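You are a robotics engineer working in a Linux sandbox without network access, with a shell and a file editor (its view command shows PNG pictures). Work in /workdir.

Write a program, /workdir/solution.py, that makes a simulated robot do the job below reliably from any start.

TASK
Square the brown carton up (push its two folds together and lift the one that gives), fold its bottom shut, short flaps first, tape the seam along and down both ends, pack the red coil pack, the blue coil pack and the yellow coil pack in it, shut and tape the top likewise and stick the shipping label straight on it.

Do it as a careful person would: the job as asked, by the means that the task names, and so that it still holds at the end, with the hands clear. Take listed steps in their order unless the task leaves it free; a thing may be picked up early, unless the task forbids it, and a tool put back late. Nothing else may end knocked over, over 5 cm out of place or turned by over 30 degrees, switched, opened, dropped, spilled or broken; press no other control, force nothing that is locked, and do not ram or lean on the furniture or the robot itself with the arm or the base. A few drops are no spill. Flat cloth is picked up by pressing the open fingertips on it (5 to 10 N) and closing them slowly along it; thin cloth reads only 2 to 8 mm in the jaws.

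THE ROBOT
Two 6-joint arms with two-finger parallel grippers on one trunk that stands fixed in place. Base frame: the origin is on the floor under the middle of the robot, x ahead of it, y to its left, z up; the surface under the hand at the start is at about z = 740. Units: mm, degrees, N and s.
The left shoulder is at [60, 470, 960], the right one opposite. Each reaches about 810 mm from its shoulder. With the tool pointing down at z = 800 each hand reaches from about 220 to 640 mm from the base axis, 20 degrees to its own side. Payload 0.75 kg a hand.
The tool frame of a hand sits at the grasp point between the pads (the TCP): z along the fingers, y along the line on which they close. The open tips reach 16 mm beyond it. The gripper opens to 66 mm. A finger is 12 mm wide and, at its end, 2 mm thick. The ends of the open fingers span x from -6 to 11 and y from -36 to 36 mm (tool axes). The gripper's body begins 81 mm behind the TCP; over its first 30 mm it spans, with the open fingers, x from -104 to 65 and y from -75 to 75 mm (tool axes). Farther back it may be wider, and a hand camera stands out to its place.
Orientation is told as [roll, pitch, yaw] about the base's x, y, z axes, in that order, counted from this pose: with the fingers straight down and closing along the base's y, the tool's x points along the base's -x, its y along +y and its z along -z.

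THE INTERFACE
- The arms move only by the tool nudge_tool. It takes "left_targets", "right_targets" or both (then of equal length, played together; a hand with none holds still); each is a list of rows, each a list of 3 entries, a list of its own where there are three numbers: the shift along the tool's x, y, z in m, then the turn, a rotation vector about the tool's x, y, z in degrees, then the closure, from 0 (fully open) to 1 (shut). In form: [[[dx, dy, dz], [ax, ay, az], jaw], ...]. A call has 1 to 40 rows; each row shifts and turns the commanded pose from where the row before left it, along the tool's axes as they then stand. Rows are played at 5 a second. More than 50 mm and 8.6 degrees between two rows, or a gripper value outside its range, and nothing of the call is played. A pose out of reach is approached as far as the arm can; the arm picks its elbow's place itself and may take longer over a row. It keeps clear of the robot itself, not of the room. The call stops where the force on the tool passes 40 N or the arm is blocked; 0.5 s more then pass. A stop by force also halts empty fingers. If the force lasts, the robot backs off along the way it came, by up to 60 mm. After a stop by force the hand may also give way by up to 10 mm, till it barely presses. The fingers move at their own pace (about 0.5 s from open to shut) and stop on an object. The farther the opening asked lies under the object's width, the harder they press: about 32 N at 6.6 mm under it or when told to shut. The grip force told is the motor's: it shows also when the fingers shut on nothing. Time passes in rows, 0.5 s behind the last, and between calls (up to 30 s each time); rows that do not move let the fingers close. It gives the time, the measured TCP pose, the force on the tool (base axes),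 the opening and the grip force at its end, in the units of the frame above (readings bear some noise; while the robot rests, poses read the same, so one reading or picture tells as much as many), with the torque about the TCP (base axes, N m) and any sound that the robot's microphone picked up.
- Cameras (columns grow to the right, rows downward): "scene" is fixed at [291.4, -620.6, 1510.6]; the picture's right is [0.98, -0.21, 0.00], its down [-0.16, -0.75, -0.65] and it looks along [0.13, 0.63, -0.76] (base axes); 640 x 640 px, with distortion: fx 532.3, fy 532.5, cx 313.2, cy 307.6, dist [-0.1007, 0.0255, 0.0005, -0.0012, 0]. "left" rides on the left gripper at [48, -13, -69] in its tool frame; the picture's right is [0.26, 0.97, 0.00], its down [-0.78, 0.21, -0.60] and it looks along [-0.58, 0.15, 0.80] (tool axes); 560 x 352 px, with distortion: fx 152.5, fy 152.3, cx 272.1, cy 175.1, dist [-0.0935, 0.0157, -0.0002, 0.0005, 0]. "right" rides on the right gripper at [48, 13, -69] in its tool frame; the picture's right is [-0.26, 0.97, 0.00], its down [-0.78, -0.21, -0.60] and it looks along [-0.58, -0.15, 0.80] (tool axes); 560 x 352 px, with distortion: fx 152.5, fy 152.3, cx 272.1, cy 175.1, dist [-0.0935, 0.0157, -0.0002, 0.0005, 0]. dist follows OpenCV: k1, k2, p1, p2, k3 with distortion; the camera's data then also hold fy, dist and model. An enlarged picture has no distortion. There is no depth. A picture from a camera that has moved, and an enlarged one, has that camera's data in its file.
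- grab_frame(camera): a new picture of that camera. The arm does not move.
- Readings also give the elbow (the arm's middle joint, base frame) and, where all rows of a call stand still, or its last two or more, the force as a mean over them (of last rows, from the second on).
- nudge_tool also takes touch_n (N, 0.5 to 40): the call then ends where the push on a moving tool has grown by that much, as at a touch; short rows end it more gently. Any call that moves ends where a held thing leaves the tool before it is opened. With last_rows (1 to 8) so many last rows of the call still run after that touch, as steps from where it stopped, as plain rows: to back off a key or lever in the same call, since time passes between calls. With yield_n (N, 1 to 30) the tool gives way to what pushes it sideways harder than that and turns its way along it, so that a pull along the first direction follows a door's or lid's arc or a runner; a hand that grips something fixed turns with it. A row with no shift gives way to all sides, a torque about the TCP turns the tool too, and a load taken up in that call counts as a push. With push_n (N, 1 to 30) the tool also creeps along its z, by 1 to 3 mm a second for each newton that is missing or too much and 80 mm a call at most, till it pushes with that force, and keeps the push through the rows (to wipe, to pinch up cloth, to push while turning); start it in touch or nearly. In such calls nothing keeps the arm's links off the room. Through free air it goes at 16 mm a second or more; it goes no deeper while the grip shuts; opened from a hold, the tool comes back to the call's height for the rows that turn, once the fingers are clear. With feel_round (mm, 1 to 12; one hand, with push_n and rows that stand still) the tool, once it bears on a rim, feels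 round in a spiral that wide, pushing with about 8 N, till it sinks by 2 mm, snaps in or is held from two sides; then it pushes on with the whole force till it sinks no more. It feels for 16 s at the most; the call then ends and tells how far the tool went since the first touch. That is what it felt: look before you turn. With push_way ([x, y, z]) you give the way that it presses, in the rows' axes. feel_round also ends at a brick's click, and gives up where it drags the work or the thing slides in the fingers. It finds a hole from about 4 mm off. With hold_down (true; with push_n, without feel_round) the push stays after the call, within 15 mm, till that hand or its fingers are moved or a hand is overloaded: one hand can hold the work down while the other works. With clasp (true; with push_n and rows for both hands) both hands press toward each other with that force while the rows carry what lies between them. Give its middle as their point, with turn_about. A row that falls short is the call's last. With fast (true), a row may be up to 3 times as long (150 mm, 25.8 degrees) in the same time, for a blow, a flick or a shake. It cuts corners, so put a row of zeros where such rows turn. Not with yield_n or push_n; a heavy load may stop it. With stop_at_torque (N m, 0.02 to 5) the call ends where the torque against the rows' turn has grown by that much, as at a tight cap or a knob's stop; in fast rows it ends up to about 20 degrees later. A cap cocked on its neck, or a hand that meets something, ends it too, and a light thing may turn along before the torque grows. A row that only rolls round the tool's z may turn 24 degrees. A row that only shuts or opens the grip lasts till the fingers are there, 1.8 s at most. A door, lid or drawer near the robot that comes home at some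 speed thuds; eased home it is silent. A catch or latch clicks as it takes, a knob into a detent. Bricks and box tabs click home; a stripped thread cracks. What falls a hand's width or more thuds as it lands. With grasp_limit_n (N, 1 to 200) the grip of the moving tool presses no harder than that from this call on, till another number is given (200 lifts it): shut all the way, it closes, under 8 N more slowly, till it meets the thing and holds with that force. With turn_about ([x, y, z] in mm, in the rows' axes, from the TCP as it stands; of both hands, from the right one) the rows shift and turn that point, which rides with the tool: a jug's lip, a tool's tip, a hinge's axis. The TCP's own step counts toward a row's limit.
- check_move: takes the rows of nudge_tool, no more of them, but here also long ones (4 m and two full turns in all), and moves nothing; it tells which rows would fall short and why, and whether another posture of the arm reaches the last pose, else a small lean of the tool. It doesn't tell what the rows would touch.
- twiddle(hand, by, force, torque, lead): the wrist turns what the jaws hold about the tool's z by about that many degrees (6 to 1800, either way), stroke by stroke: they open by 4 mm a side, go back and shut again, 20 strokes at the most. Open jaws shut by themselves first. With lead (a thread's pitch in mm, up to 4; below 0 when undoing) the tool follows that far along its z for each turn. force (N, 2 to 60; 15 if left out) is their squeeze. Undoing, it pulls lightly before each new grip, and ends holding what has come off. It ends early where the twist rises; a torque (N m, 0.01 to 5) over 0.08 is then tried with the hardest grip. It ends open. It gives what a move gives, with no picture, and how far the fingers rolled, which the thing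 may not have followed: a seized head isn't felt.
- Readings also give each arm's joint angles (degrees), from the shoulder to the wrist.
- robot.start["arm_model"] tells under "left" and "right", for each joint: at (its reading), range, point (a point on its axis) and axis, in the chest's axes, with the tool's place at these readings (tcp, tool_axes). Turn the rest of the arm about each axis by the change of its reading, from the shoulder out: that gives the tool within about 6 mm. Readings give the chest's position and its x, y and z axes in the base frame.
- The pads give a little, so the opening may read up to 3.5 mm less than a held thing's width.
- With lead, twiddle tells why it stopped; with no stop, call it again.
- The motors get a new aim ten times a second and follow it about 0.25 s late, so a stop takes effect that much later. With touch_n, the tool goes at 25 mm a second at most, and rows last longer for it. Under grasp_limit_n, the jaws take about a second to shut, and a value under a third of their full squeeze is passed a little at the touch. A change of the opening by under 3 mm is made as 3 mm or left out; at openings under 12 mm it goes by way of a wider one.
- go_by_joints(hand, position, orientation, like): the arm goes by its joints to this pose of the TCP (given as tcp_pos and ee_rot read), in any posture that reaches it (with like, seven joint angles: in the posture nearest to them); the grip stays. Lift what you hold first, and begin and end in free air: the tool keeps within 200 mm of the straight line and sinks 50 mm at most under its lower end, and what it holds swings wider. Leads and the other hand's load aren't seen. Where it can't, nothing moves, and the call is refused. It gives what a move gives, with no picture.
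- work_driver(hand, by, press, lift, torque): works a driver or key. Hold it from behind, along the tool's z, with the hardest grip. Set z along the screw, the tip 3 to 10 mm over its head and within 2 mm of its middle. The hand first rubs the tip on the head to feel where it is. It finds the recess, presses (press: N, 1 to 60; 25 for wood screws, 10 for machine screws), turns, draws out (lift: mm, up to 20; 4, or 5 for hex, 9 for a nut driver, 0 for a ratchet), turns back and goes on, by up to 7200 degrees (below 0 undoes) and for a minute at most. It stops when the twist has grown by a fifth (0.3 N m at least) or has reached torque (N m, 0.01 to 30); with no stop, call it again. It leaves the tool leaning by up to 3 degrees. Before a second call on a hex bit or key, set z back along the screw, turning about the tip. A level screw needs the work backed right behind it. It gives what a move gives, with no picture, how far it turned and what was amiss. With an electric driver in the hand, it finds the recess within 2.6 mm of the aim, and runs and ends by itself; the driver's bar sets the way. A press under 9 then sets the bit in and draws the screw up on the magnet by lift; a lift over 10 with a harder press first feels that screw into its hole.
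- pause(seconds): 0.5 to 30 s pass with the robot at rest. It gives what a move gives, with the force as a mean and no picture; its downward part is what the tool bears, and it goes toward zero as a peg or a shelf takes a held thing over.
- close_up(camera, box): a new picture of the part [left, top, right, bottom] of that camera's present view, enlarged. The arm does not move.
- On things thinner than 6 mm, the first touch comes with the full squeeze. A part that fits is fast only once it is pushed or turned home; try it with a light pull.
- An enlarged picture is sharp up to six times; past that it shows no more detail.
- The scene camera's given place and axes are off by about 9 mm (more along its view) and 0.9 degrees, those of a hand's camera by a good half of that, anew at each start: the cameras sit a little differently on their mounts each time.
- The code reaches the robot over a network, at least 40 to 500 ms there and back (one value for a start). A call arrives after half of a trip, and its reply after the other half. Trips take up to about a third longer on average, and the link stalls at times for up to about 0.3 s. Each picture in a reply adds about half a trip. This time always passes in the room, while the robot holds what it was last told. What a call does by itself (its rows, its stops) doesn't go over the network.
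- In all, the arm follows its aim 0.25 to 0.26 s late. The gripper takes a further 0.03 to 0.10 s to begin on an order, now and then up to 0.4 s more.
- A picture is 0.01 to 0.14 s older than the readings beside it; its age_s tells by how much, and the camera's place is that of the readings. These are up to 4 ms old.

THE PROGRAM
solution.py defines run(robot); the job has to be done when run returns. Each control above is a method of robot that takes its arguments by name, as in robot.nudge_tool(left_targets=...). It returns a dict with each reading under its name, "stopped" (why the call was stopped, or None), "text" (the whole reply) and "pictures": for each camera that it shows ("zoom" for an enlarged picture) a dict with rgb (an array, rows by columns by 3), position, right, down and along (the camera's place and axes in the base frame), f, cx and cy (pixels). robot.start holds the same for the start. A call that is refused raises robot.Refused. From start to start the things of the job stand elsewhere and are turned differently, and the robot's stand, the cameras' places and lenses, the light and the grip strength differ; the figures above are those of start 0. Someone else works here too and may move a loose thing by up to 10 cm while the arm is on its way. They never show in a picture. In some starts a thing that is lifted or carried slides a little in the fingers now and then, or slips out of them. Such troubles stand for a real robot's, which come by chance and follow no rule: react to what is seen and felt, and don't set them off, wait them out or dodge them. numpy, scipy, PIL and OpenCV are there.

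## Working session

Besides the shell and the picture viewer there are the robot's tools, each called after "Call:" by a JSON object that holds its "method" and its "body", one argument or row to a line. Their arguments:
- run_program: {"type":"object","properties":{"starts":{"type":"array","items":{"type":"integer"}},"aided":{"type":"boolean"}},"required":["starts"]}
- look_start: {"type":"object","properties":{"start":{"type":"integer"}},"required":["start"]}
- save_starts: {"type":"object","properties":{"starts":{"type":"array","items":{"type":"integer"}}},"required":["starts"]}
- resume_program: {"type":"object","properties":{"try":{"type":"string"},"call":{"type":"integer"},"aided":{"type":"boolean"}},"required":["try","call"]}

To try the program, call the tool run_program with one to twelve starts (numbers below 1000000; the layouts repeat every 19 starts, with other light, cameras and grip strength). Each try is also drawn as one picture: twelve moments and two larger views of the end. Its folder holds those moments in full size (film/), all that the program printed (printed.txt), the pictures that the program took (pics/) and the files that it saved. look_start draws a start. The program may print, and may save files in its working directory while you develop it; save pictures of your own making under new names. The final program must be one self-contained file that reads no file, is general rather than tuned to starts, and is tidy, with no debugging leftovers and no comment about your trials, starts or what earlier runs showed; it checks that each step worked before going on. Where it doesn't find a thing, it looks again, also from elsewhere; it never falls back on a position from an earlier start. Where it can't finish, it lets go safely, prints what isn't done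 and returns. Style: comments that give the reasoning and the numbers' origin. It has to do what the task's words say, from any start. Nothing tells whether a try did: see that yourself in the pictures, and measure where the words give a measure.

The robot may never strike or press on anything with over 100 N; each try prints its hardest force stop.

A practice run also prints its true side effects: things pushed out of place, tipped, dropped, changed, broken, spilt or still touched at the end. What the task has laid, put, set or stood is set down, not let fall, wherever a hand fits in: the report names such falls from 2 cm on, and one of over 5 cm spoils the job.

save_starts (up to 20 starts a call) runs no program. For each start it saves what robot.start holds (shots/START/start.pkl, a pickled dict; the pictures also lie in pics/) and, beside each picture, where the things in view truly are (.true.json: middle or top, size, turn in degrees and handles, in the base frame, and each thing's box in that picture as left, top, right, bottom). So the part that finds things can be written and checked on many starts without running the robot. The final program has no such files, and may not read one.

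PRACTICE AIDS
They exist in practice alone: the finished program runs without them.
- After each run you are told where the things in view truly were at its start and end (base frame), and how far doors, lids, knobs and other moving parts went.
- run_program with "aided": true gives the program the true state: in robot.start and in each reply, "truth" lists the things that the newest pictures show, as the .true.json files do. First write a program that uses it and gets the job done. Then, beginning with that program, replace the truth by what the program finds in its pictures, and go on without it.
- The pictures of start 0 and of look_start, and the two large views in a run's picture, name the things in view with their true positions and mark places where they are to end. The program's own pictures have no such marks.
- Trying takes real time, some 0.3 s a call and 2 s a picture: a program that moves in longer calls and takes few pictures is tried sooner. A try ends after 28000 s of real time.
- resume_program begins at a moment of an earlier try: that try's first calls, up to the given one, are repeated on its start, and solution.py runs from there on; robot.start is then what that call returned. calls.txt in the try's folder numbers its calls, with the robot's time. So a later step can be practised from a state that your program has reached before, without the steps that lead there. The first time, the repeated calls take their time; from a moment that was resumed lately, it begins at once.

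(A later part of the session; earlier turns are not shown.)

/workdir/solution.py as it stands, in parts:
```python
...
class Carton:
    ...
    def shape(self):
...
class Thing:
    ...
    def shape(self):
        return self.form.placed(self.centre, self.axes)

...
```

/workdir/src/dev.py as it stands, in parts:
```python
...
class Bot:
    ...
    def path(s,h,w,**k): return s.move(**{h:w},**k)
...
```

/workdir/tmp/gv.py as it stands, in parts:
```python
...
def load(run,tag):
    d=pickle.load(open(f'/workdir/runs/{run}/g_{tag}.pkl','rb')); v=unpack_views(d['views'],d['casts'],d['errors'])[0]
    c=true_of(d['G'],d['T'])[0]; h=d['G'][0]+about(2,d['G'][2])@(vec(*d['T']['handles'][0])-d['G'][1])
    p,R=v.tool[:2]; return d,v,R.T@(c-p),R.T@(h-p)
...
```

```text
truly, at the start (base frame, mm): red coil pack middle [349.0, 328.0, 766.0], turned -89.0 degrees; brown carton inside top [324.0, -75.0, 818.0], turned -90.0 degrees; blue coil pack middle [349.0, 240.0, 766.0], turned -91.0 degrees; yellow coil pack middle [349.0, 152.0, 766.0], turned -88.0 degrees; shipping label middle [583.0, -285.0, 815.0], turned -90.0 degrees; brown carton left wall middle [369.0, -40.0, 748.0], turned to 2.0 degrees (shut 90.0, open 0.0); brown carton left bottom flap middle [284.0, -40.0, 748.0], turned to 0.0 degrees (shut 90.0, open 0.0); brown carton front bottom flap middle [280.0, -75.0, 742.0], turned to 0.0 degrees (shut 90.0, open 0.0); brown carton back wall middle [369.0, -225.0, 751.0], turned to 178.0 degrees (shut 90.0, open 0.0); brown carton left top flap middle [454.0, -40.0, 748.0], turned to 0.0 degrees (shut 90.0, open 0.0); brown carton front top flap middle [458.0, -75.0, 742.0], turned to 0.0 degrees (shut 90.0, open 0.0); brown carton back bottom flap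 middle [280.0, -225.0, 751.0], turned to 0.0 degrees (shut 90.0, open 0.0); brown carton back top flap middle [458.0, -225.0, 751.0], turned to 0.0 degrees (shut 90.0, open 0.0); brown carton right wall middle [369.0, -260.0, 744.0], turned to 2.0 degrees (shut 90.0, open 0.0); brown carton right bottom flap middle [284.0, -260.0, 744.0], turned to -0.0 degrees (shut 90.0, open 0.0); brown carton right top flap middle [454.0, -260.0, 744.0], turned to -0.0 degrees (shut 90.0, open 0.0)
truly, at the end (base frame, mm): brown carton middle [395.0, -123.0, 792.0], turned -86.0 degrees; shipping label middle [279.0, -134.0, 845.0], turned 4.0 degrees; brown carton right top flap middle [324.0, -202.0, 839.0], turned to 89.8 degrees (shut 90.0, open 0.0); brown carton right wall middle [327.0, -240.0, 792.0], turned to 89.7 degrees (shut 90.0, open 0.0); brown carton front top flap middle [357.0, -126.0, 843.0], turned to 90.1 degrees (shut 90.0, open 0.0); brown carton back top flap middle [280.0, -132.0, 843.0], turned to 90.1 degrees (shut 90.0, open 0.0); blue work shirt middle [576.0, 338.0, 784.0], its own corners (two of the hem, then the upper outer ends) [[483.0, 330.0, 743.0], [586.0, 355.0, 742.0], [495.0, 214.0, 752.0], [508.0, 397.0, 741.0]], the middle of its top edge [684.0, 306.0, 745.0], 12% lying open; grey pack tray middle [349.0, 240.0, 747.0], turned -90.0 degrees; red tape gun middle [349.0, -504.0, 769.0], turned -90.0 degrees; label feeder middle [609.0, -285.0, 777.0], turned -90.0 degrees; brown carton left top flap middle [314.0, -55.0, 839.0], turned to 89.8 degrees (shut 90.0, open 0.0); brown carton back wall middle [242.0, -135.0, 792.0], turned to 90.3 degrees (shut 90.0, open 0.0); grey work shirt middle [588.0, -571.0, 786.0], its own corners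 (two of the hem, then the upper outer ends) [[683.0, -613.0, 742.0], [654.0, -595.0, 741.0], [685.0, -532.0, 770.0], [683.0, -544.0, 744.0]], the middle of its top edge [530.0, -549.0, 820.0], 12% lying open; brown carton left wall middle [311.0, -17.0, 792.0], turned to 89.7 degrees (shut 90.0, open 0.0)
truly, parts that move: brown carton left wall turns from 90 (shut) to 0 (open) degrees: 2 at the start, 2 to 135 on the way, 89.7 at the end; brown carton left bottom flap turns from 90 (shut) to 0 (open) degrees: 0 at the start, 0 to 127 on the way, 89.7 at the end; brown carton front bottom flap turns from 90 (shut) to 0 (open) degrees: 0 at the start, -1.2 to 90.3 on the way, 90 at the end; brown carton back wall turns from 90 (shut) to 0 (open) degrees: 178 at the start, 45 to 178 on the way, 90.3 at the end; brown carton left top flap turns from 90 (shut) to 0 (open) degrees: 0 at the start, 0 to 126.6 on the way, 89.8 at the end; brown carton front top flap turns from 90 (shut) to 0 (open) degrees: 0 at the start, -1.3 to 90.3 on the way, 90.1 at the end; brown carton back bottom flap turns from 90 (shut) to 0 (open) degrees: 0 at the start, 0 to 90.3 on the way, 90 at the end; brown carton back top flap turns from 90 (shut) to 0 (open) degrees: 0 at the start, -0.9 to 90.3 on the way, 90.1 at the end
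square the carton up: the fingers are not on the folds
The carton is packed, taped and labelled.

start 9022: the program ran to its end; ended at 1932 s after 908 calls; force stops 0; side effects: yellow coil pack was let fall 2 cm into its place; picture: runs/132_start9022/film.png
truly, at the start (base frame, mm): red coil pack middle [349.0, 378.0, 766.0], turned -89.0 degrees; brown carton inside top [324.0, -25.0, 818.0], turned -90.0 degrees; blue coil pack middle [349.0, 290.0, 766.0], turned -91.0 degrees; yellow coil pack middle [349.0, 202.0, 766.0], turned -88.0 degrees; shipping label middle [583.0, -235.0, 815.0], turned -90.0 degrees; grey pack tray middle [349.0, 290.0, 747.0], turned -90.0 degrees; brown carton left bottom flap middle [284.0, 10.0, 748.0], turned to 0.0 degrees (shut 90.0, open 0.0); brown carton front bottom flap middle [280.0, -25.0, 742.0], turned to 0.0 degrees (shut 90.0, open 0.0); brown carton left wall middle [369.0, 10.0, 748.0], turned to 2.0 degrees (shut 90.0, open 0.0); brown carton back bottom flap middle [280.0, -175.0, 751.0], turned to 0.0 degrees (shut 90.0, open 0.0); brown carton back wall middle [369.0, -175.0, 751.0], turned to 178.0 degrees (shut 90.0, open 0.0); brown carton right bottom flap middle [284.0, -210.0, 744.0], turned to -0.0 degrees (shut 90.0, open 0.0); brown carton left top flap middle [454.0, 10.0, 748.0], turned to 0.0 degrees (shut 90.0, open 0.0); brown carton front top flap middle [458.0, -25.0, 742.0], turned to 0.0 degrees (shut 90.0, open 0.0); brown carton right wall middle [369.0, -210.0, 744.0], turned to 2.0 degrees (shut 90.0, open 0.0); blue work shirt middle [576.0, 388.0, 784.0], its own corners (two of the hem, then the upper outer ends) [[483.0, 380.0, 743.0], [586.0, 405.0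, 742.0], [495.0, 264.0, 752.0], [508.0, 447.0, 741.0]], the middle of its top edge [684.0, 356.0, 745.0], 12% lying open
truly, at the end (base frame, mm): brown carton middle [439.0, -28.0, 792.0], turned -79.0 degrees; shipping label middle [328.0, -46.0, 845.0], turned 10.0 degrees; brown carton right top flap middle [377.0, -115.0, 839.0], turned to 89.8 degrees (shut 90.0, open 0.0); brown carton right wall middle [384.0, -153.0, 792.0], turned to 89.7 degrees (shut 90.0, open 0.0); grey pack tray middle [349.0, 290.0, 747.0], turned -90.0 degrees; red tape gun middle [349.0, -457.0, 769.0], turned -89.0 degrees; blue work shirt middle [576.0, 388.0, 784.0], its own corners (two of the hem, then the upper outer ends) [[483.0, 380.0, 743.0], [586.0, 405.0, 742.0], [495.0, 264.0, 752.0], [508.0, 447.0, 741.0]], the middle of its top edge [684.0, 356.0, 745.0], 12% lying open; brown carton back top flap middle [325.0, -50.0, 843.0], turned to 90.1 degrees (shut 90.0, open 0.0); label feeder middle [609.0, -235.0, 777.0], turned -90.0 degrees; brown carton front top flap middle [401.0, -35.0, 843.0], turned to 90.2 degrees (shut 90.0, open 0.0); brown carton left top flap middle [350.0, 30.0, 839.0], turned to 89.8 degrees (shut 90.0, open 0.0); brown carton left wall middle [343.0, 67.0, 792.0], turned to 89.7 degrees (shut 90.0, open 0.0); grey work shirt middle [588.0, -521.0, 786.0], its own corners (two of the hem, then the upper outer ends) [[683.0, -563.0, 742.0], [654.0, -545.0, 741.0], [685.0, -482.0, 770.0], [683.0, -494.0, 744.0]], the middle of its top edge [530.0, -499.0, 820.0], 12% lying open; brown carton back wall middle [288.0, -57.0, 792.0], turned to 90.3 degrees (shut 90.0, open 0.0)
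truly, parts that move: brown carton left bottom flap turns from 90 (shut) to 0 (open) degrees: 0 at the start, 0 to 126.9 on the way, 89.7 at the end; brown carton front bottom flap turns from 90 (shut) to 0 (open) degrees: 0 at the start, -1.3 to 90.4 on the way, 90 at the end; brown carton left wall turns from 90 (shut) to 0 (open) degrees: 2 at the start, 2 to 135 on the way, 89.7 at the end; brown carton back bottom flap turns from 90 (shut) to 0 (open) degrees: 0 at the start, 0 to 90.3 on the way, 90 at the end; brown carton back wall turns from 90 (shut) to 0 (open) degrees: 178 at the start, 45 to 178 on the way, 90.3 at the end; brown carton right bottom flap turns from 90 (shut) to 0 (open) degrees: -0 at the start, -0 to 126.4 on the way, 89.7 at the end; brown carton left top flap turns from 90 (shut) to 0 (open) degrees: 0 at the start, 0 to 126.7 on the way, 89.8 at the end; brown carton front top flap turns from 90 (shut) to 0 (open) degrees: 0 at the start, -1.3 to 90.3 on the way, 90.2 at the end
pack the red pack: the fingers missed the red pack
pack the blue pack: stopped in row 5 (left hand): the held thing left the tool; the commanded pose is now the measured one
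tape the top: stopped in row 9 (right hand): the held thing left the tool; the commanded pose is now the measured one
The carton is packed, taped and labelled.

start 9024: the program ran to its end; ended at 1654 s after 795 calls; force stops 0; side effects: yellow coil pack was let fall 2 cm into its place; picture: runs/132_start9024/film.png
truly, at the start (base frame, mm): brown carton middle [369.0, -25.0, 742.0], turned -90.0 degrees; red coil pack middle [349.0, 378.0, 766.0], turned -88.0 degrees; brown carton inside top [324.0, -25.0, 818.0], turned -90.0 degrees; blue coil pack middle [349.0, 290.0, 766.0], turned -91.0 degrees; yellow coil pack middle [349.0, 202.0, 766.0], turned -88.0 degrees; shipping label middle [583.0, -235.0, 815.0], turned -90.0 degrees; brown carton left wall middle [369.0, 10.0, 748.0], turned to 2.0 degrees (shut 90.0, open 0.0); brown carton left bottom flap middle [284.0, 10.0, 748.0], turned to 0.0 degrees (shut 90.0, open 0.0); brown carton front bottom flap middle [280.0, -25.0, 742.0], turned to 0.0 degrees (shut 90.0, open 0.0); brown carton left top flap middle [454.0, 10.0, 748.0], turned to 0.0 degrees (shut 90.0, open 0.0); brown carton back wall middle [369.0, -175.0, 751.0], turned to 178.0 degrees (shut 90.0, open 0.0); brown carton front top flap middle [458.0, -25.0, 742.0], turned to 0.0 degrees (shut 90.0, open 0.0); brown carton back bottom flap middle [280.0, -175.0, 751.0], turned to 0.0 degrees (shut 90.0, open 0.0); brown carton back top flap middle [458.0, -175.0, 751.0], turned to 0.0 degrees (shut 90.0, open 0.0); grey pack tray middle [349.0, 290.0, 747.0], turned -90.0 degrees; blue work shirt middle [575.0, 388.0, 784.0], its own corners (two of the hem, then the upper outer ends) [[483.0, 380.0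, 743.0], [586.0, 406.0, 742.0], [495.0, 264.0, 752.0], [508.0, 447.0, 741.0]], the middle of its top edge [684.0, 357.0, 745.0], 12% lying open
truly, at the end (base frame, mm): brown carton middle [436.0, -34.0, 792.0], turned -79.0 degrees; shipping label middle [325.0, -55.0, 845.0], turned 11.0 degrees; brown carton right top flap middle [375.0, -122.0, 839.0], turned to 89.8 degrees (shut 90.0, open 0.0); brown carton right wall middle [382.0, -159.0, 792.0], turned to 89.7 degrees (shut 90.0, open 0.0); grey pack tray middle [349.0, 290.0, 747.0], turned -90.0 degrees; blue work shirt middle [575.0, 388.0, 784.0], its own corners (two of the hem, then the upper outer ends) [[483.0, 380.0, 743.0], [586.0, 406.0, 742.0], [495.0, 264.0, 752.0], [508.0, 447.0, 741.0]], the middle of its top edge [684.0, 357.0, 745.0], 12% lying open; red tape gun middle [349.0, -452.0, 769.0], turned -89.0 degrees; brown carton back top flap middle [323.0, -57.0, 843.0], turned to 90.0 degrees (shut 90.0, open 0.0); brown carton front top flap middle [399.0, -42.0, 843.0], turned to 90.1 degrees (shut 90.0, open 0.0); label feeder middle [609.0, -235.0, 777.0], turned -90.0 degrees; brown carton left top flap middle [347.0, 23.0, 839.0], turned to 89.8 degrees (shut 90.0, open 0.0); brown carton left wall middle [340.0, 61.0, 792.0], turned to 89.7 degrees (shut 90.0, open 0.0); grey work shirt middle [588.0, -521.0, 786.0], its own corners (two of the hem, then the upper outer ends) [[683.0, -562.0, 742.0], [654.0, -545.0, 741.0], [685.0, -481.0, 770.0], [683.0, -494.0, 744.0]], the middle of its top edge [530.0, -499.0, 820.0], 12% lying open; brown carton back wall middle [285.0, -64.0, 792.0], turned to 90.3 degrees (shut 90.0, open 0.0)
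truly, parts that move: brown carton left wall turns from 90 (shut) to 0 (open) degrees: 2 at the start, 2 to 135.1 on the way, 89.7 at the end; brown carton left bottom flap turns from 90 (shut) to 0 (open) degrees: 0 at the start, 0 to 126.7 on the way, 89.7 at the end; brown carton front bottom flap turns from 90 (shut) to 0 (open) degrees: 0 at the start, -1.3 to 90.3 on the way, 90 at the end; brown carton left top flap turns from 90 (shut) to 0 (open) degrees: 0 at the start, 0 to 126.6 on the way, 89.8 at the end; brown carton back wall turns from 90 (shut) to 0 (open) degrees: 178 at the start, 45 to 178 on the way, 90.3 at the end; brown carton front top flap turns from 90 (shut) to 0 (open) degrees: 0 at the start, -1.5 to 90.3 on the way, 90.1 at the end; brown carton back bottom flap turns from 90 (shut) to 0 (open) degrees: 0 at the start, 0 to 90.3 on the way, 90 at the end; brown carton back top flap turns from 90 (shut) to 0 (open) degrees: 0 at the start, -1.5 to 90.3 on the way, 90 at the end
pack the yellow pack: stopped in row 6 (right hand): the held thing left the tool; the commanded pose is now the measured one
The carton is packed, taped and labelled.

start 9010: the program ran to its end; ended at 1689 s after 808 calls; force stops 0; side effects: yellow coil pack was let fall 2 cm into its place; picture: runs/132_start9010/film.png
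truly, at the start (base frame, mm): brown carton middle [319.0, -75.0, 742.0], turned -90.0 degrees; red coil pack middle [311.0, 320.0, 766.0], turned -86.0 degrees; brown carton inside top [274.0, -75.0, 818.0], turned -90.0 degrees; blue coil pack middle [314.0, 232.0, 766.0], turned -89.0 degrees; yellow coil pack middle [317.0, 144.0, 766.0], turned -86.0 degrees; shipping label middle [533.0, -285.0, 815.0], turned -90.0 degrees; blue work shirt middle [525.0, 338.0, 784.0], its own corners (two of the hem, then the upper outer ends) [[433.0, 330.0, 743.0], [536.0, 356.0, 742.0], [445.0, 214.0, 752.0], [458.0, 397.0, 741.0]], the middle of its top edge [634.0, 307.0, 745.0], 12% lying open; brown carton left wall middle [319.0, -40.0, 748.0], turned to 2.0 degrees (shut 90.0, open 0.0); brown carton back wall middle [319.0, -225.0, 751.0], turned to 178.0 degrees (shut 90.0, open 0.0); brown carton front top flap middle [408.0, -75.0, 742.0], turned to 0.0 degrees (shut 90.0, open 0.0); grey pack tray middle [314.0, 232.0, 747.0], turned -88.0 degrees; brown carton left top flap middle [404.0, -40.0, 748.0], turned to 0.0 degrees (shut 90.0, open 0.0); brown carton back top flap middle [408.0, -225.0, 751.0], turned to 0.0 degrees (shut 90.0, open 0.0); brown carton front bottom flap middle [230.0, -75.0, 742.0], turned to 0.0 degrees (shut 90.0, open 0.0); brown carton left bottom flap middle [234.0, -40.0, 748.0], turned to 0.0 degrees (shut 90.0, open 0.0); brown carton back bottom flap middle [230.0, -225.0, 751.0], turned to 0.0 degrees (shut 90.0, open 0.0)
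truly, at the end (base frame, mm): brown carton middle [420.0, -86.0, 792.0], turned -88.0 degrees; shipping label middle [307.0, -90.0, 845.0], turned 1.0 degrees; brown carton right top flap middle [346.0, -163.0, 839.0], turned to 89.8 degrees (shut 90.0, open 0.0); brown carton right wall middle [347.0, -201.0, 792.0], turned to 89.8 degrees (shut 90.0, open 0.0); blue work shirt middle [525.0, 338.0, 784.0], its own corners (two of the hem, then the upper outer ends) [[433.0, 330.0, 743.0], [536.0, 356.0, 742.0], [445.0, 214.0, 752.0], [458.0, 397.0, 741.0]], the middle of its top edge [634.0, 307.0, 745.0], 12% lying open; brown carton front top flap middle [382.0, -88.0, 843.0], turned to 90.1 degrees (shut 90.0, open 0.0); label feeder middle [559.0, -285.0, 777.0], turned -90.0 degrees; brown carton back top flap middle [304.0, -91.0, 843.0], turned to 90.1 degrees (shut 90.0, open 0.0); grey pack tray middle [314.0, 232.0, 747.0], turned -88.0 degrees; red tape gun middle [297.0, -507.0, 769.0], turned -89.0 degrees; brown carton back wall middle [266.0, -92.0, 792.0], turned to 90.2 degrees (shut 90.0, open 0.0); brown carton left top flap middle [341.0, -15.0, 839.0], turned to 89.8 degrees (shut 90.0, open 0.0); grey work shirt middle [538.0, -571.0, 786.0], its own corners (two of the hem, then the upper outer ends) [[633.0, -613.0, 742.0], [604.0, -595.0, 741.0], [635.0, -531.0, 770.0], [633.0, -544.0, 744.0]], the middle of its top edge [480.0, -549.0, 820.0], 12% lying open; brown carton left wall middle [339.0, 23.0, 792.0], turned to 89.8 degrees (shut 90.0, open 0.0)
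truly, parts that move: brown carton left wall turns from 90 (shut) to 0 (open) degrees: 2 at the start, 2 to 135 on the way, 89.8 at the end; brown carton back wall turns from 90 (shut) to 0 (open) degrees: 178 at the start, 45 to 178 on the way, 90.2 at the end; brown carton front top flap turns from 90 (shut) to 0 (open) degrees: 0 at the start, -1.5 to 90.3 on the way, 90.1 at the end; brown carton left top flap turns from 90 (shut) to 0 (open) degrees: 0 at the start, 0 to 126.8 on the way, 89.8 at the end; brown carton back top flap turns from 90 (shut) to 0 (open) degrees: 0 at the start, -1.4 to 90.3 on the way, 90.1 at the end; brown carton front bottom flap turns from 90 (shut) to 0 (open) degrees: 0 at the start, -1.3 to 90.3 on the way, 90 at the end; brown carton left bottom flap turns from 90 (shut) to 0 (open) degrees: 0 at the start, 0 to 126.8 on the way, 89.7 at the end; brown carton back bottom flap turns from 90 (shut) to 0 (open) degrees: 0 at the start, -0.3 to 90.3 on the way, 90 at the end
tape the top: stopped in row 5 (right hand): the held thing left the tool; the commanded pose is now the measured one
The carton is packed, taped and labelled.

start 9017: the program ran to its end; ended at 1788 s after 855 calls; force stops 0; side effects: none; picture: runs/132_start9017/film.png
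truly, at the start (base frame, mm): brown carton middle [376.0, -105.0, 742.0], turned -84.0 degrees; red coil pack middle [312.0, 331.0, 766.0], turned -74.0 degrees; brown carton inside top [331.0, -110.0, 818.0], turned -84.0 degrees; blue coil pack middle [334.0, 246.0, 766.0], turned -76.0 degrees; yellow coil pack middle [356.0, 161.0, 766.0], turned -73.0 degrees; shipping label middle [560.0, -290.0, 815.0], turned -83.0 degrees; brown carton back wall middle [393.0, -254.0, 751.0], turned to 178.0 degrees (shut 90.0, open 0.0); brown carton left wall middle [372.0, -70.0, 748.0], turned to 2.0 degrees (shut 90.0, open 0.0); brown carton back bottom flap middle [304.0, -264.0, 751.0], turned to 0.0 degrees (shut 90.0, open 0.0); brown carton back top flap middle [481.0, -244.0, 751.0], turned to 0.0 degrees (shut 90.0, open 0.0); brown carton front bottom flap middle [287.0, -115.0, 742.0], turned to 0.0 degrees (shut 90.0, open 0.0); brown carton front top flap middle [464.0, -95.0, 742.0], turned to 0.0 degrees (shut 90.0, open 0.0); brown carton left bottom flap middle [287.0, -79.0, 748.0], turned to 0.0 degrees (shut 90.0, open 0.0); brown carton left top flap middle [456.0, -60.0, 748.0], turned to 0.0 degrees (shut 90.0, open 0.0); label feeder middle [585.0, -287.0, 777.0], turned -83.0 degrees; grey pack tray middle [334.0, 246.0, 747.0], turned -75.0 degrees
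truly, at the end (base frame, mm): brown carton middle [424.0, -108.0, 792.0], turned -79.0 degrees; shipping label middle [311.0, -128.0, 845.0], turned 11.0 degrees; brown carton right top flap middle [363.0, -195.0, 839.0], turned to 89.8 degrees (shut 90.0, open 0.0); brown carton right wall middle [370.0, -233.0, 792.0], turned to 89.8 degrees (shut 90.0, open 0.0); brown carton front top flap middle [387.0, -116.0, 843.0], turned to 90.1 degrees (shut 90.0, open 0.0); brown carton back top flap middle [311.0, -130.0, 843.0], turned to 90.1 degrees (shut 90.0, open 0.0); blue work shirt middle [576.0, 338.0, 784.0], its own corners (two of the hem, then the upper outer ends) [[483.0, 330.0, 743.0], [586.0, 355.0, 742.0], [495.0, 214.0, 752.0], [508.0, 397.0, 741.0]], the middle of its top edge [684.0, 306.0, 745.0], 12% lying open; grey pack tray middle [334.0, 246.0, 747.0], turned -75.0 degrees; label feeder middle [585.0, -287.0, 777.0], turned -83.0 degrees; brown carton back wall middle [273.0, -138.0, 792.0], turned to 90.2 degrees (shut 90.0, open 0.0); brown carton left top flap middle [335.0, -51.0, 839.0], turned to 89.8 degrees (shut 90.0, open 0.0); red tape gun middle [396.0, -526.0, 769.0], turned -90.0 degrees; grey work shirt middle [588.0, -571.0, 786.0], its own corners (two of the hem, then the upper outer ends) [[683.0, -613.0, 742.0], [654.0, -595.0, 741.0], [685.0, -532.0, 770.0], [683.0, -544.0, 744.0]], the middle of its top edge [530.0, -549.0, 820.0], 12% lying open; brown carton left wall middle [328.0, -13.0, 792.0], turned to 89.8 degrees (shut 90.0, open 0.0)
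truly, parts that move: brown carton back wall turns from 90 (shut) to 0 (open) degrees: 178 at the start, 45 to 178 on the way, 90.2 at the end; brown carton left wall turns from 90 (shut) to 0 (open) degrees: 2 at the start, 2 to 135 on the way, 89.8 at the end; brown carton back bottom flap turns from 90 (shut) to 0 (open) degrees: 0 at the start, 0 to 90.3 on the way, 90 at the end; brown carton back top flap turns from 90 (shut) to 0 (open) degrees: 0 at the start, -1.4 to 90.4 on the way, 90.1 at the end; brown carton front bottom flap turns from 90 (shut) to 0 (open) degrees: 0 at the start, -1.2 to 90.3 on the way, 90 at the end; brown carton front top flap turns from 90 (shut) to 0 (open) degrees: 0 at the start, -0.4 to 90.3 on the way, 90.1 at the end; brown carton left bottom flap turns from 90 (shut) to 0 (open) degrees: 0 at the start, 0 to 126.8 on the way, 89.7 at the end; brown carton left top flap turns from 90 (shut) to 0 (open) degrees: 0 at the start, 0 to 126.6 on the way, 89.8 at the end
pack the blue pack: the fingers missed the blue pack
The carton is packed, taped and labelled.
```

```bash
cd /workdir && mkdir -p tmp/parts_132 && cp parts/* tmp/parts_132/ && cp job.py tmp/job_132.py && cat tmp/tails.py && python3 tmp/tails.py 132
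```

```text
"""tails.py RUNPREFIX : rectified views of each tape check in real runs (top from the measure view, ends from the close looks)"""
import sys,glob,json,os,numpy as np,cv2
rows=[]
for d in sorted(glob.glob(f'/workdir/runs/{sys.argv[1]}_start*')):
    P=sorted(glob.glob(d+'/pics/*.json')); P=[p for p in P if 'true' not in p]; M=[json.load(open(p)) for p in P]; row=[]
    for i in range(3,len(P)-1):
        if not(P[i].endswith('left.json') and P[i+1].endswith('right.json')): continue
        a,b=np.array(M[i]['position']),np.array(M[i+1]['position']); s=np.linalg.norm((a-b)[:2])
        if 545<s<625 and abs(a[2]-b[2])<45 and max(a[2],b[2])<1065 and np.array(M[i]['along'])@(b-a)>0:
            ims=[]
            mid=(a+b)/2; u=(b-a)*[1,1,0]; u/=np.linalg.norm(u); w=np.cross([0,0,1],u); top=918 if mid[2]>990 else 845
            for k,sgn in ((i,-1),(i-3,0),(i+1,1)):
                m=M[k]; im=cv2.imread(P[k][:-4]+'png'); B=np.arange(-90,90,1.3)
                if sgn: A=np.arange(-10,100,1.3)[::sgn]; X=np.r_[mid[:2],top]+u*114*sgn-np.array([0,0,1])*A[None,:,None]+w*B[:,None,None]
                else: A=np.arange(-130,130,1.3); X=np.r_[mid[:2],top]+u*A[None,:,None]+w*B[:,None,None]
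                c=(X-m['position'])@np.array([m['right'],m['down'],m['along']]).T; x=c[...,:2]/c[...,2:]; r2=(x**2).sum(-1,keepdims=True); x=x*(1+m['dist'][0]*r2+m['dist'][1]*r2*r2)
                o=cv2.remap(im,(x[...,0]*m['f']+m['cx']).astype('f'),(x[...,1]*m['f']+m['cy']).astype('f'),cv2.INTER_LINEAR)
                ims+= [np.clip(o*(150/max(np.median(o[...,2]),30)),0,255).astype('uint8'),np.zeros((len(B),2,3),'uint8')]
            o=np.hstack(ims); cv2.putText(o,f'{d[-4:]} {"bot" if top>900 else "top"} {os.path.basename(P[i])[:3]}',(2,12),0,0.4,(255,255,255)); row.append(o)
    rows+=row
n=4; rows+=[rows[0]*0]*(-len(rows)%n)
cv2.imwrite('/workdir/tmp/z.png',np.vstack([np.hstack(rows[i:i+n]) for i in range(0,len(rows),n)]))
```

View /workdir/tmp/z.png

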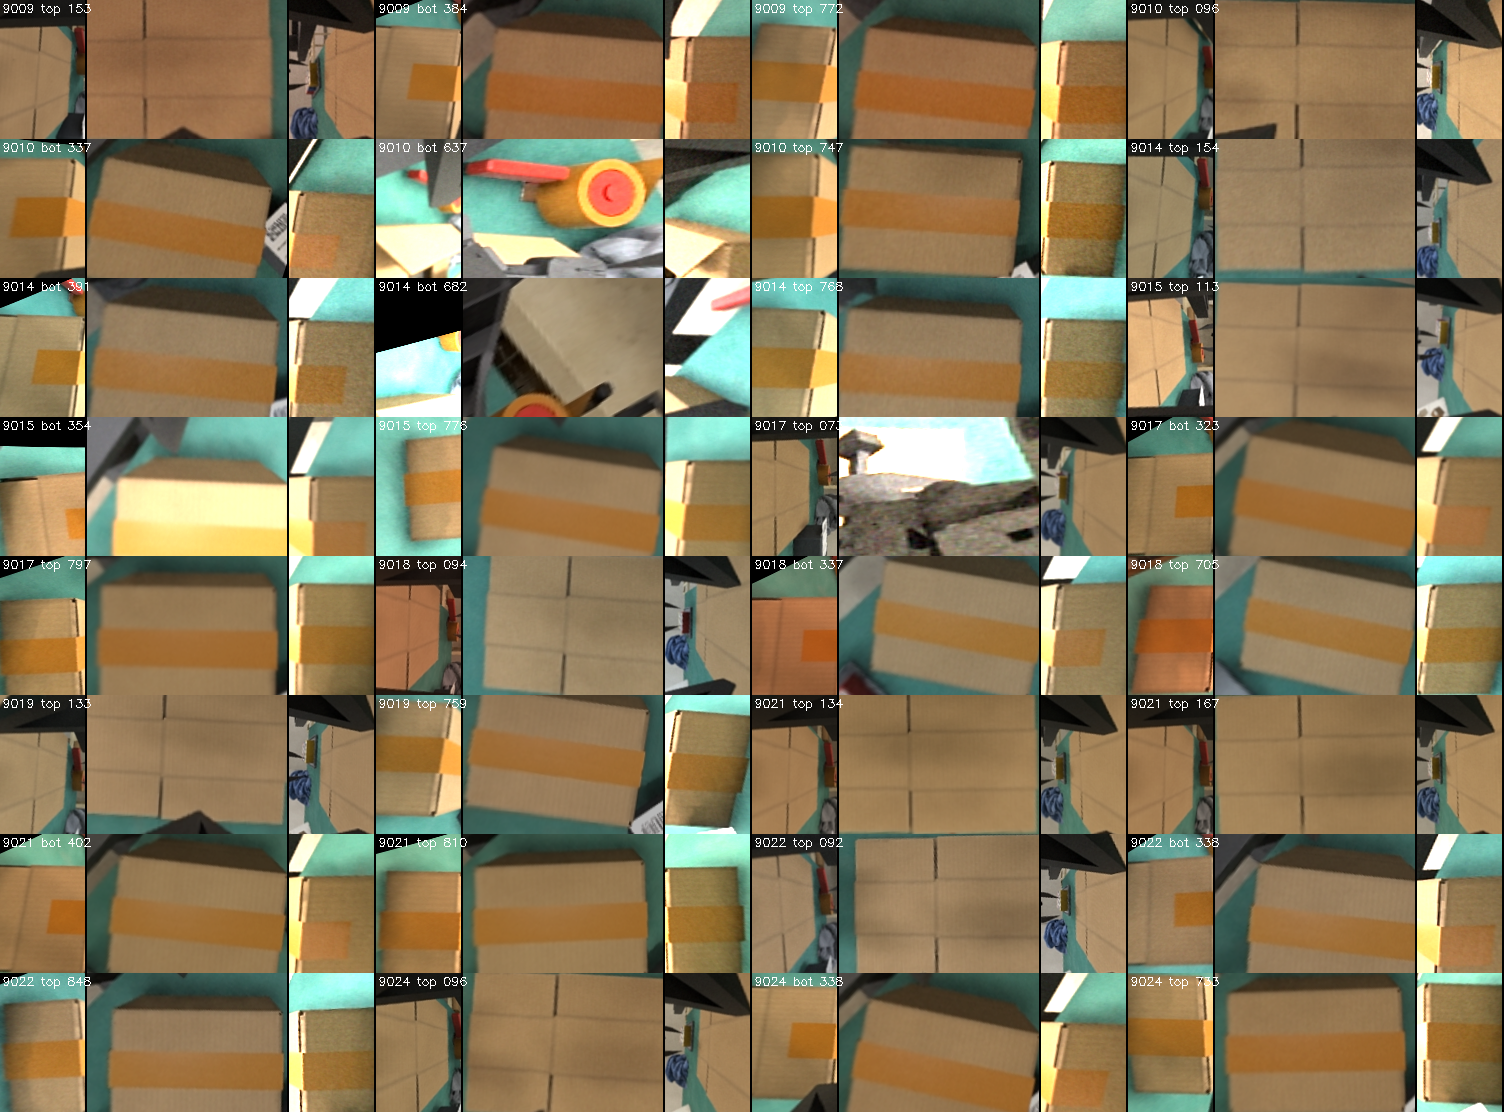

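```bash
cd /workdir && ls runs/132_start9019 runs/132_start9019/film | head -40; python3 - <<'E'
import glob,json,os,numpy as np
P=sorted(glob.glob('runs/132_start9019/pics/*.json')); P=[p for p in P if 'true' not in p]
for p in P:
    n=int(os.path.basename(p)[:3])
    if 330<n<400:
        m=json.load(open(p)); print(os.path.basename(p),np.round(m['position']),np.round(m['along'],2))
E
python3 -c "
from PIL import Image
print(Image.open('/workdir/runs/132_start9022/film.png').size)"
```

```text
runs/132_start9019:
calls.txt
film
film.png
pics
printed.txt
solution.py

runs/132_start9019/film:
00_0s.png
01_88s.png
02_223s.png
03_392s.png
04_605s.png
05_804s.png
06_1009s.png
07_1184s.png
08_1396s.png
09_1499s.png
10_1705s.png
11_1841s.png
355_right.json [ 254. -224. 1258.] [ 0.7   0.56 -0.44]
363_right.json [ 275. -527.  949.] [-0.21  0.59 -0.78]
365_right.json [ 283. -338. 1205.] [-0.28  0.46 -0.84]
367_right.json [ 474. -396. 1172.] [-0.54  0.71 -0.44]
371_left.json [  67.  -90. 1066.] [ 0.85  0.21 -0.48]
373_left.json [ 116.  -76. 1032.] [ 0.81  0.23 -0.54]
375_right.json [ 543. -413. 1037.] [-0.58  0.79 -0.2 ]
379_left.json [168. -80. 980.] [ 0.88 -0.35 -0.32]
380_right.json [ 527. -328. 1017.] [-0.55  0.55 -0.63]
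381_scene.json [ 116. -601. 1552.] [ 0.29  0.61 -0.74]
391_right.json [ 307. -330. 1207.] [-0.    0.79 -0.62]
393_right.json [ 295. -393. 1170.] [ 0.26  0.86 -0.45]
395_left.json [ 194.   71. 1121.] [ 0.01 -0.84 -0.54]
(1280, 1000)
```

View /workdir/runs/132_start9022/film.png

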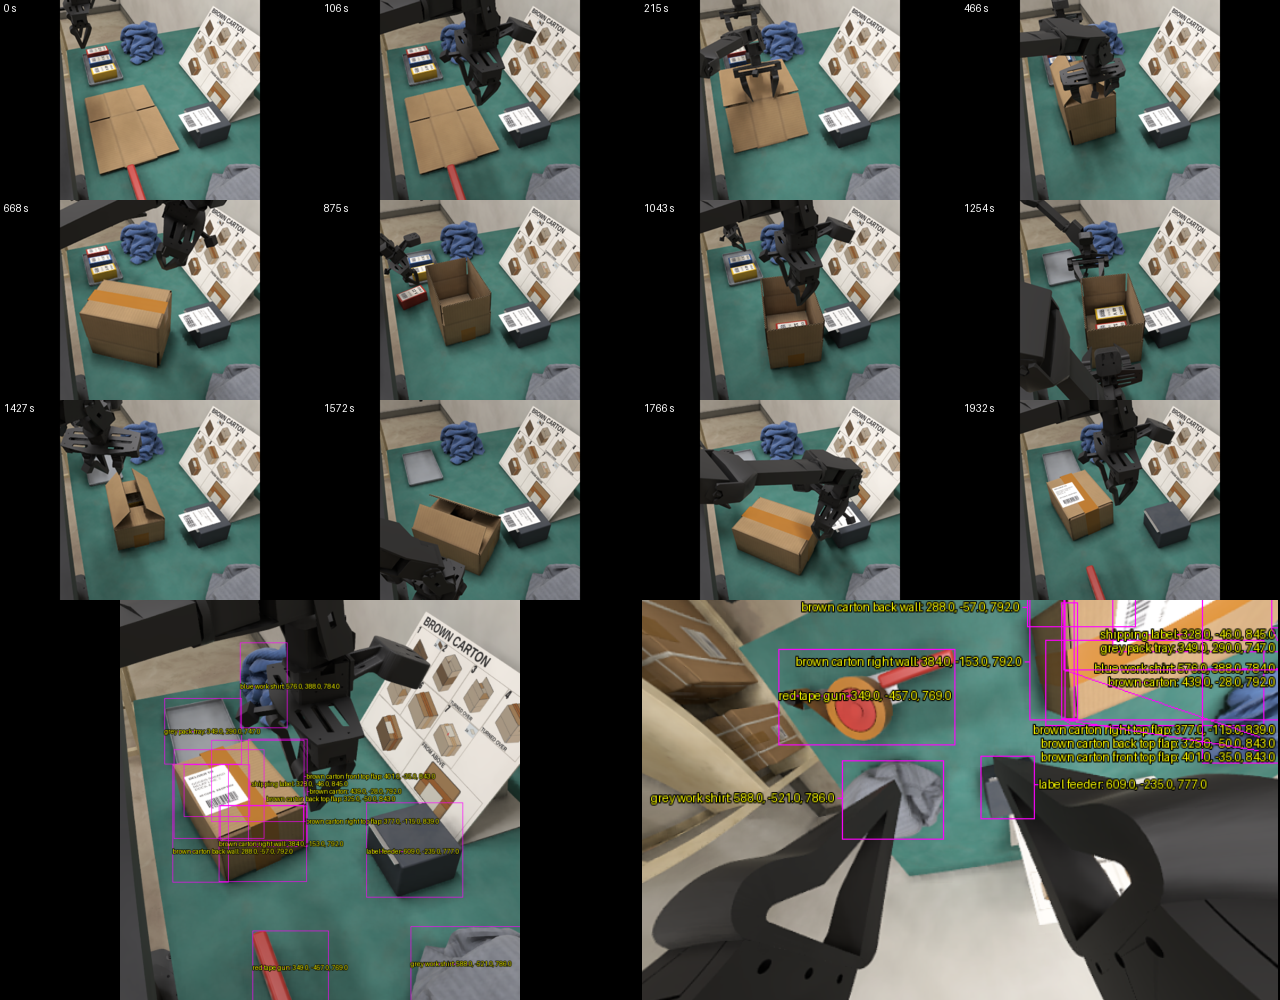

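```bash
cd /workdir && python3 - <<'E'
import glob,cv2,numpy as np
d='runs/132_start9019/pics/'
ims=[cv2.resize(cv2.imread(d+n+'.png'),(500,314)) for n in ('365_right','379_left','380_right')]
row0=np.hstack(ims)
T=[]
for r in sorted(glob.glob('runs/132_start*')):
    f=sorted(glob.glob(r+'/film/11_*'))[0]; im=cv2.imread(f); h,w=im.shape[:2]
    im=cv2.resize(im,(300,300)); cv2.putText(im,r[-4:],(3,14),0,0.5,(255,255,255)); T.append(im)
cv2.imwrite('tmp/z.png',np.vstack([row0,np.hstack(T[:5]),np.hstack(T[5:])]))
E
for r in runs/132_start*; do cmp $r/solution.py solution.py; done; for s in 9010 9022 9024; do grep -n "left the tool" runs/132_start$s/calls.txt | cut -c1-200; done; head -c 600 runs/132_start9010/calls.txt
```

```text
1 0.9 s go_by_joints
2 3.6 s nudge_tool
3 4.5 s go_by_joints
4 8.9 s nudge_tool
5 9.0 s grab_frame
6 13.5 s nudge_tool
7 13.5 s grab_frame
8 17.8 s nudge_tool
9 17.8 s grab_frame
10 22.9 s nudge_tool
11 23.0 s grab_frame
12 31.8 s nudge_tool
13 37.9 s nudge_tool
14 38.0 s grab_frame
15 44.4 s nudge_tool
16 44.5 s grab_frame
17 49.2 s nudge_tool
18 49.2 s grab_frame
19 55.3 s nudge_tool
20 55.4 s grab_frame
21 59.6 s nudge_tool
22 59.7 s grab_frame
23 64.4 s nudge_tool
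24 64.4 s grab_frame
25 73.1 s nudge_tool
26 74.7 s nudge_tool
27 74.7 s grab_frame
28 80.8 s nudge_tool
29 80.9 s grab_frame
3
```

View /workdir/tmp/z.png

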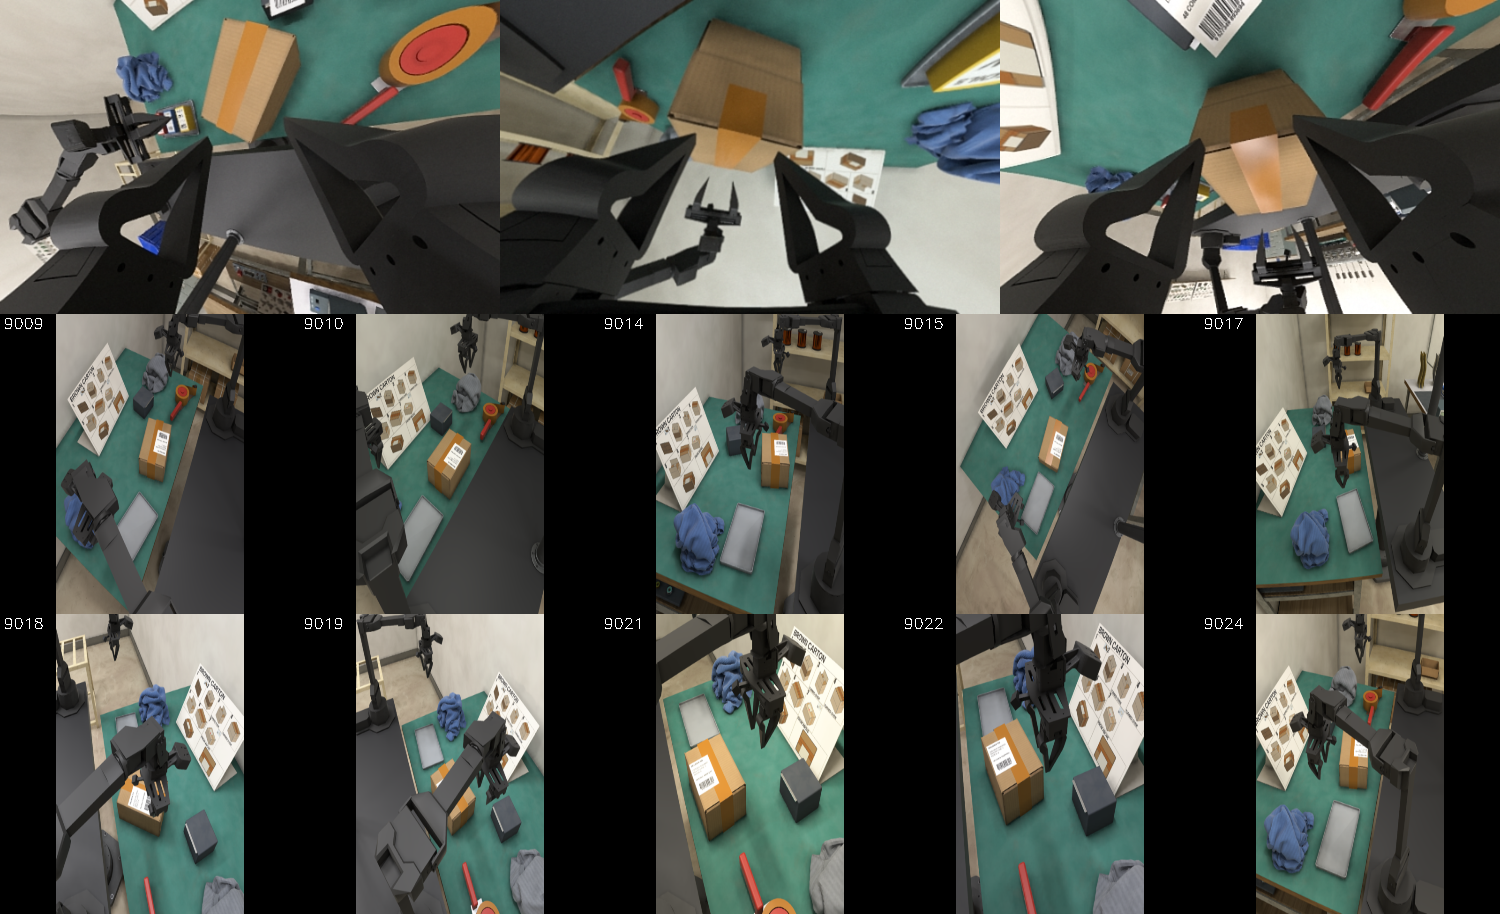

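```bash
cd /workdir && grep -n -i -E "start [0-9]|\btrial|earlier run|debug|TODO|truth|open\(|pickle|import " solution.py; grep -n "def " parts/80_job.py; sed -n "$(grep -n 'def pack' parts/80_job.py | head -1 | cut -d: -f1),\$p" parts/80_job.py | head -210
```

```text
7:import contextlib
8:import copy
9:import itertools
10:import math
11:from collections import namedtuple
12:from dataclasses import dataclass, replace
13:from functools import partial
15:import cv2
16:import numpy as np
17:from scipy import ndimage, sparse
18:from scipy.optimize import nnls
19:from scipy.sparse.csgraph import dijkstra
20:from scipy.spatial.transform import Rotation
610:            trial = places[:, None] + points @ about(2, yaw).T
611:            total = sum(view.read(score, trial).mean(1) for view, score in zip(views, scores))
687:            trials = [values] + [np.r_[values[:i], angle, values[i + 1:]] for angle in angles]
688:            values = min(trials, key=misfit)
13:def title(name):
18:    def __init__(self, robot):
30:    def carton(self):
33:    def note(self, name, thing):
38:    def locate(self, name, near, span, turn, views=(), hand=None):
55:    def calibration_views(self, hand, target):
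73:    def stand_back(self, hand):
78:    def survey(self):
108:    def measure(self, *expected):
126:    def approach(self, run, name='carton'):
140:    def grip_gun(self):
154:    def release_gun(self, gun):
161:    def slide_gun(self, target):
166:    def move_gun_aside(self):
170:    def place_flat_carton(self):
172:        def runs(carton):
189:    def square(self):
202:        def at_folds(left, right):
236:    def tumble(self, tumble, after):
262:    def stand_bottom_up(self):
269:    def true_up(self, stand, wall):
282:    def set_for_folding(self):
299:    def crease(self):
315:    def pinch_flap(self, hand, angle):
321:    def bend_flap(self, hand, start, end, force):
329:    def fold(self):
361:    def slide(self, *stops):
378:    def bring(self, yaws, runs_for, cargo=(), avoid=NO_BALLS, enough=10):
390:    def weigh_gun(self):
400:    def take_gun(self):
417:    def put_gun(self):
429:    def tape(self):
457:    def looks_sealed(self):
466:    def seal(self):
479:    def return_gun(self):
486:    def lay_on_side(self):
493:    def stand_upright(self):
502:    def locate_pack(self, colour, hand=None):
515:    def slot_under(self, pack):
521:    def look_inside(self, colour):
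529:    def note_pack(self, colour, pack):
536:    def see_hold(self, hand, colour):
542:    def take_pack(self, hand, colour, hold):
560:    def set_pack_down(self, hand, centre, axes, height, hold, slack):
576:    def park_pack(self, hand):
583:    def pack(self, colour):
610:    def set_for_labelling(self, avoid=NO_BALLS):
616:    def take_label(self):
630:    def lay_label(self, place):
647:    def press_label(self):
661:    def stick_label(self):
676:    def withdraw(self):
680:    def recover(self):
696:    def put_down(self):
703:    def put_label_back(self):
708:    def attempt(self, what, step):
721:    def give_up(self):
727:    def steps(self):
728:        def shutting(end):
739:def run(robot):
    def pack(self, colour):
        """The left hand alone reaches the tray and the right alone the carton's floor, so the pack goes by way of the table."""
        if colour not in self.packed:
            self.note_pack(colour, self.look_inside(colour) or self.locate_pack(colour))
        if colour in self.packed:
            return
        pack = self.things[colour]
        # Someone may have put the pack close to the carton, which then has to make way.
        hand, hold = best_grip(self.room, pack, (colour, 'tray', 'carton'))
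        ways = [picking_run(hand, pack, hold)] + ([picking_run(hand, relay_spot(self.room)[1])] if hand == 'left' else [])
        self.bring(FACING, packing_runs, avoid=np.vstack([swept_by(way) for way in ways]), enough=0)
        hand, hold = best_grip(self.room, pack, (colour, 'tray'))
        if hand == 'left' or hold is not PACK_HOLD:
            self.take_pack(hand, colour, hold)
            self.park_pack(hand)
            self.locate_pack(colour, 'right')
        self.take_pack('right', colour, PACK_HOLD)
        slot = pack_slot(self.carton, self.free_slots[0])
        self.approach({'right': [pack_grip(*slot, up) for up in (170, 60, 0)]})
        # The pack may have sunk in the fingers. Only that is allowed for, since the flaps leave the hand no choice of place.
        if not self.see_hold('right', colour) or (np.abs(self.pack_hold - PACK_HOLD) > vec(13, 16, 10)).any():
            raise Trouble(f'the {colour} pack is not in the fingers as it should be')
        self.set_pack_down('right', *slot, 170, PACK_HOLD + np.maximum((self.pack_hold - PACK_HOLD) * Y, 0), 16)
        self.measure()

    # ----------------------------------------------------------------------------- labelling

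    def set_for_labelling(self, avoid=NO_BALLS):
        """Have the carton stand within reach, but out of the hand's way to the feeder."""
        label = self.locate('label', self.things['label'], 130, 40)
        self.bring(range(-100, -29, 10), labelling_runs, avoid=np.vstack([avoid, swept_by({'right': peeling_run(label)}) + vec(0, 0, 0, 10)]))
        return label

    def take_label(self):
        """Pinch the end that overhangs the feeder, and peel the label up and back off its backing."""
        body, label = self.body, self.set_for_labelling()
        _, before, astride, *peeling = run = peeling_run(label)
        self.approach({'right': run}, 'label')
        body.go('right', before, step=10, settle=1)
        body.go('right', shifted(astride, -body.right.offset), step=5, settle=1)
        body.grip('right', 0)
        body.go('right', *peeling, step=5, settle=1)
        view = body.look('right')
        if view.read(view.light > BRIGHT, label.shape().samples(15)).mean() > 0.5:
            raise Trouble('the label is still on its feeder')
        body.right.holds, body.right.cargo = 'label', cargo_balls(block(0, -20, 65, (LABEL_WIDTH, 60, 100)))

    def lay_label(self, place):
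        """The label hangs from the fingers. Its far end is touched down first, and the rest laid round that."""
        body = self.body
        body.go('right', label_grip(place, -3, 100, 40, 0), step=10, settle=2)
        at = partial(label_grip, place.moved(*(place.centre - body.right.offset)[:2], place.yaw), pitch=40)
        body.go('right', *(at(LABEL_LENGTH / 2 - math.sqrt(98 ** 2 - up ** 2), up, opening=0) for up in (75, 55, 30, 4)), step=4, settle=1)
        body.right.unload()
        self.label_laid = True
        body.go('right', at(-41, 6, opening=8), settle=3)
        body.pause(2)
        # The glue clings to the lower finger, so that is eased out. With the label loose the controller
        # can be very slow, and it breaks off a call that takes too long.
        body.rows_a_call = 6
        for along in range(-44, -70, -3):
            body.go('right', at(along, 6, opening=8))
        body.go('right', at(-90, 7, opening=8), at(-100, 50, opening=8), step=10)

    def press_label(self):
        """Smooth the label down with both fingertips, along its middle and along its edges."""
        body, label = self.body, label_place(self.carton)
        for opening in (16, 54):
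            wiper = partial(label_wiper, label, opening=opening)
            body.approach('right', [wiper(45, 40), wiper(-48, 0)])
            body.go('right', wiper(45, 4), step=8)
            body.right.push = (-Z * 4.5, TIP_EDGE)
            body.go('right', wiper(45, 0), settle=4)
            body.go('right', wiper(-48, 0), step=5, settle=2)
            body.relax()
            body.go('right', wiper(-48, 15), step=3)
            body.go('right', wiper(-48, 45))

    def stick_label(self):
        if not self.label_laid:
            if not self.body.right.holds:
                self.take_label()
            self.approach(labelling_runs(self.carton)[0])
            self.lay_label(label_place(self.carton))
        self.press_label()
        label = label_place(self.measure())
        found = find(label, self.views, partial(label_masks, z=label.z), 40, 20)
        self.label_laid = found is not None
        if found is None or abs(found.yaw - label.yaw) > 5:
            raise Trouble('the label is not seen straight on the carton')

    # ------------------------------------------------------------------------- the whole job

    def withdraw(self):
        for hand in HANDS:
            self.stand_back(hand)

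    def recover(self):
        """After a step has gone wrong: get the hands free, see how the carton stands, and put the gun or a pack down."""
        body = self.body
        body.relax()
        for hand, arm in body.arms.items():
            if arm.holds not in (None, 'label') and arm.width < 10:
                # It has slipped out, so it is to be sought below the hand.
                self.note(arm.holds, self.things[arm.holds].moved(*arm.tip[:2], self.things[arm.holds].yaw))
                arm.unload()
            body.back_off(hand)
        self.withdraw()
        if 'carton' in self.things:
            self.measure(self.carton, *self.or_else)
            self.withdraw()
        self.put_down()

    def put_down(self):
        for hand, arm in self.body.arms.items():
            if arm.holds == 'gun':
                self.put_gun()
            elif arm.holds in COLOURS:
                self.park_pack(hand)

    def put_label_back(self):
        if self.body.right.holds == 'label':
            self.body.approach('right', [label_grip(self.things['label'], along, up, 40, 0) for along, up in ((-3, 130), (-41, 4))])
            self.lay_label(self.things['label'])

    def attempt(self, what, step):
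        """Each step begins from what is seen, so it can be begun again; it is then planned with more clearance."""
        for again in range(TRIES):
            self.room.caution = 4 * again
            try:
                if again:
                    self.recover()
                step()
                return True
            except Trouble as trouble:
                print(f'{what}: {trouble}')
        return False

    def give_up(self):
        """Let go of everything, even if the carton can no longer be made out."""
        for step in (self.recover, self.put_down, self.put_label_back, self.withdraw):
            with contextlib.suppress(Trouble):
                step()

    def steps(self):
        def shutting(end):
            return [(f"fold the {end}'s short flaps", self.crease), (f"fold the {end}'s long flaps", self.fold),
                    (f'tape the {end}', self.seal)]

        return [('find the things', self.survey), ('move the gun aside', self.move_gun_aside), ('square the carton up', self.square),
                ('stand it bottom up', self.stand_bottom_up), *shutting('bottom'),
                ('lay it on its side', self.lay_on_side), ('stand it upright', self.stand_upright),
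                *((f'pack the {colour} pack', partial(self.pack, colour)) for colour in COLOURS), *shutting('top'),
                ('put the gun back', self.return_gun), ('stick the label on', self.stick_label), ('take the hands away', self.withdraw)]


def run(robot):
    job = Job(robot)
    steps = job.steps()
    for done, (what, step) in enumerate(steps):
        if not job.attempt(what, step):
            job.give_up()
            print('Not done:', '; '.join(what for what, _ in steps[done:]))
            return
    print('The carton is packed, taped and labelled.')
```

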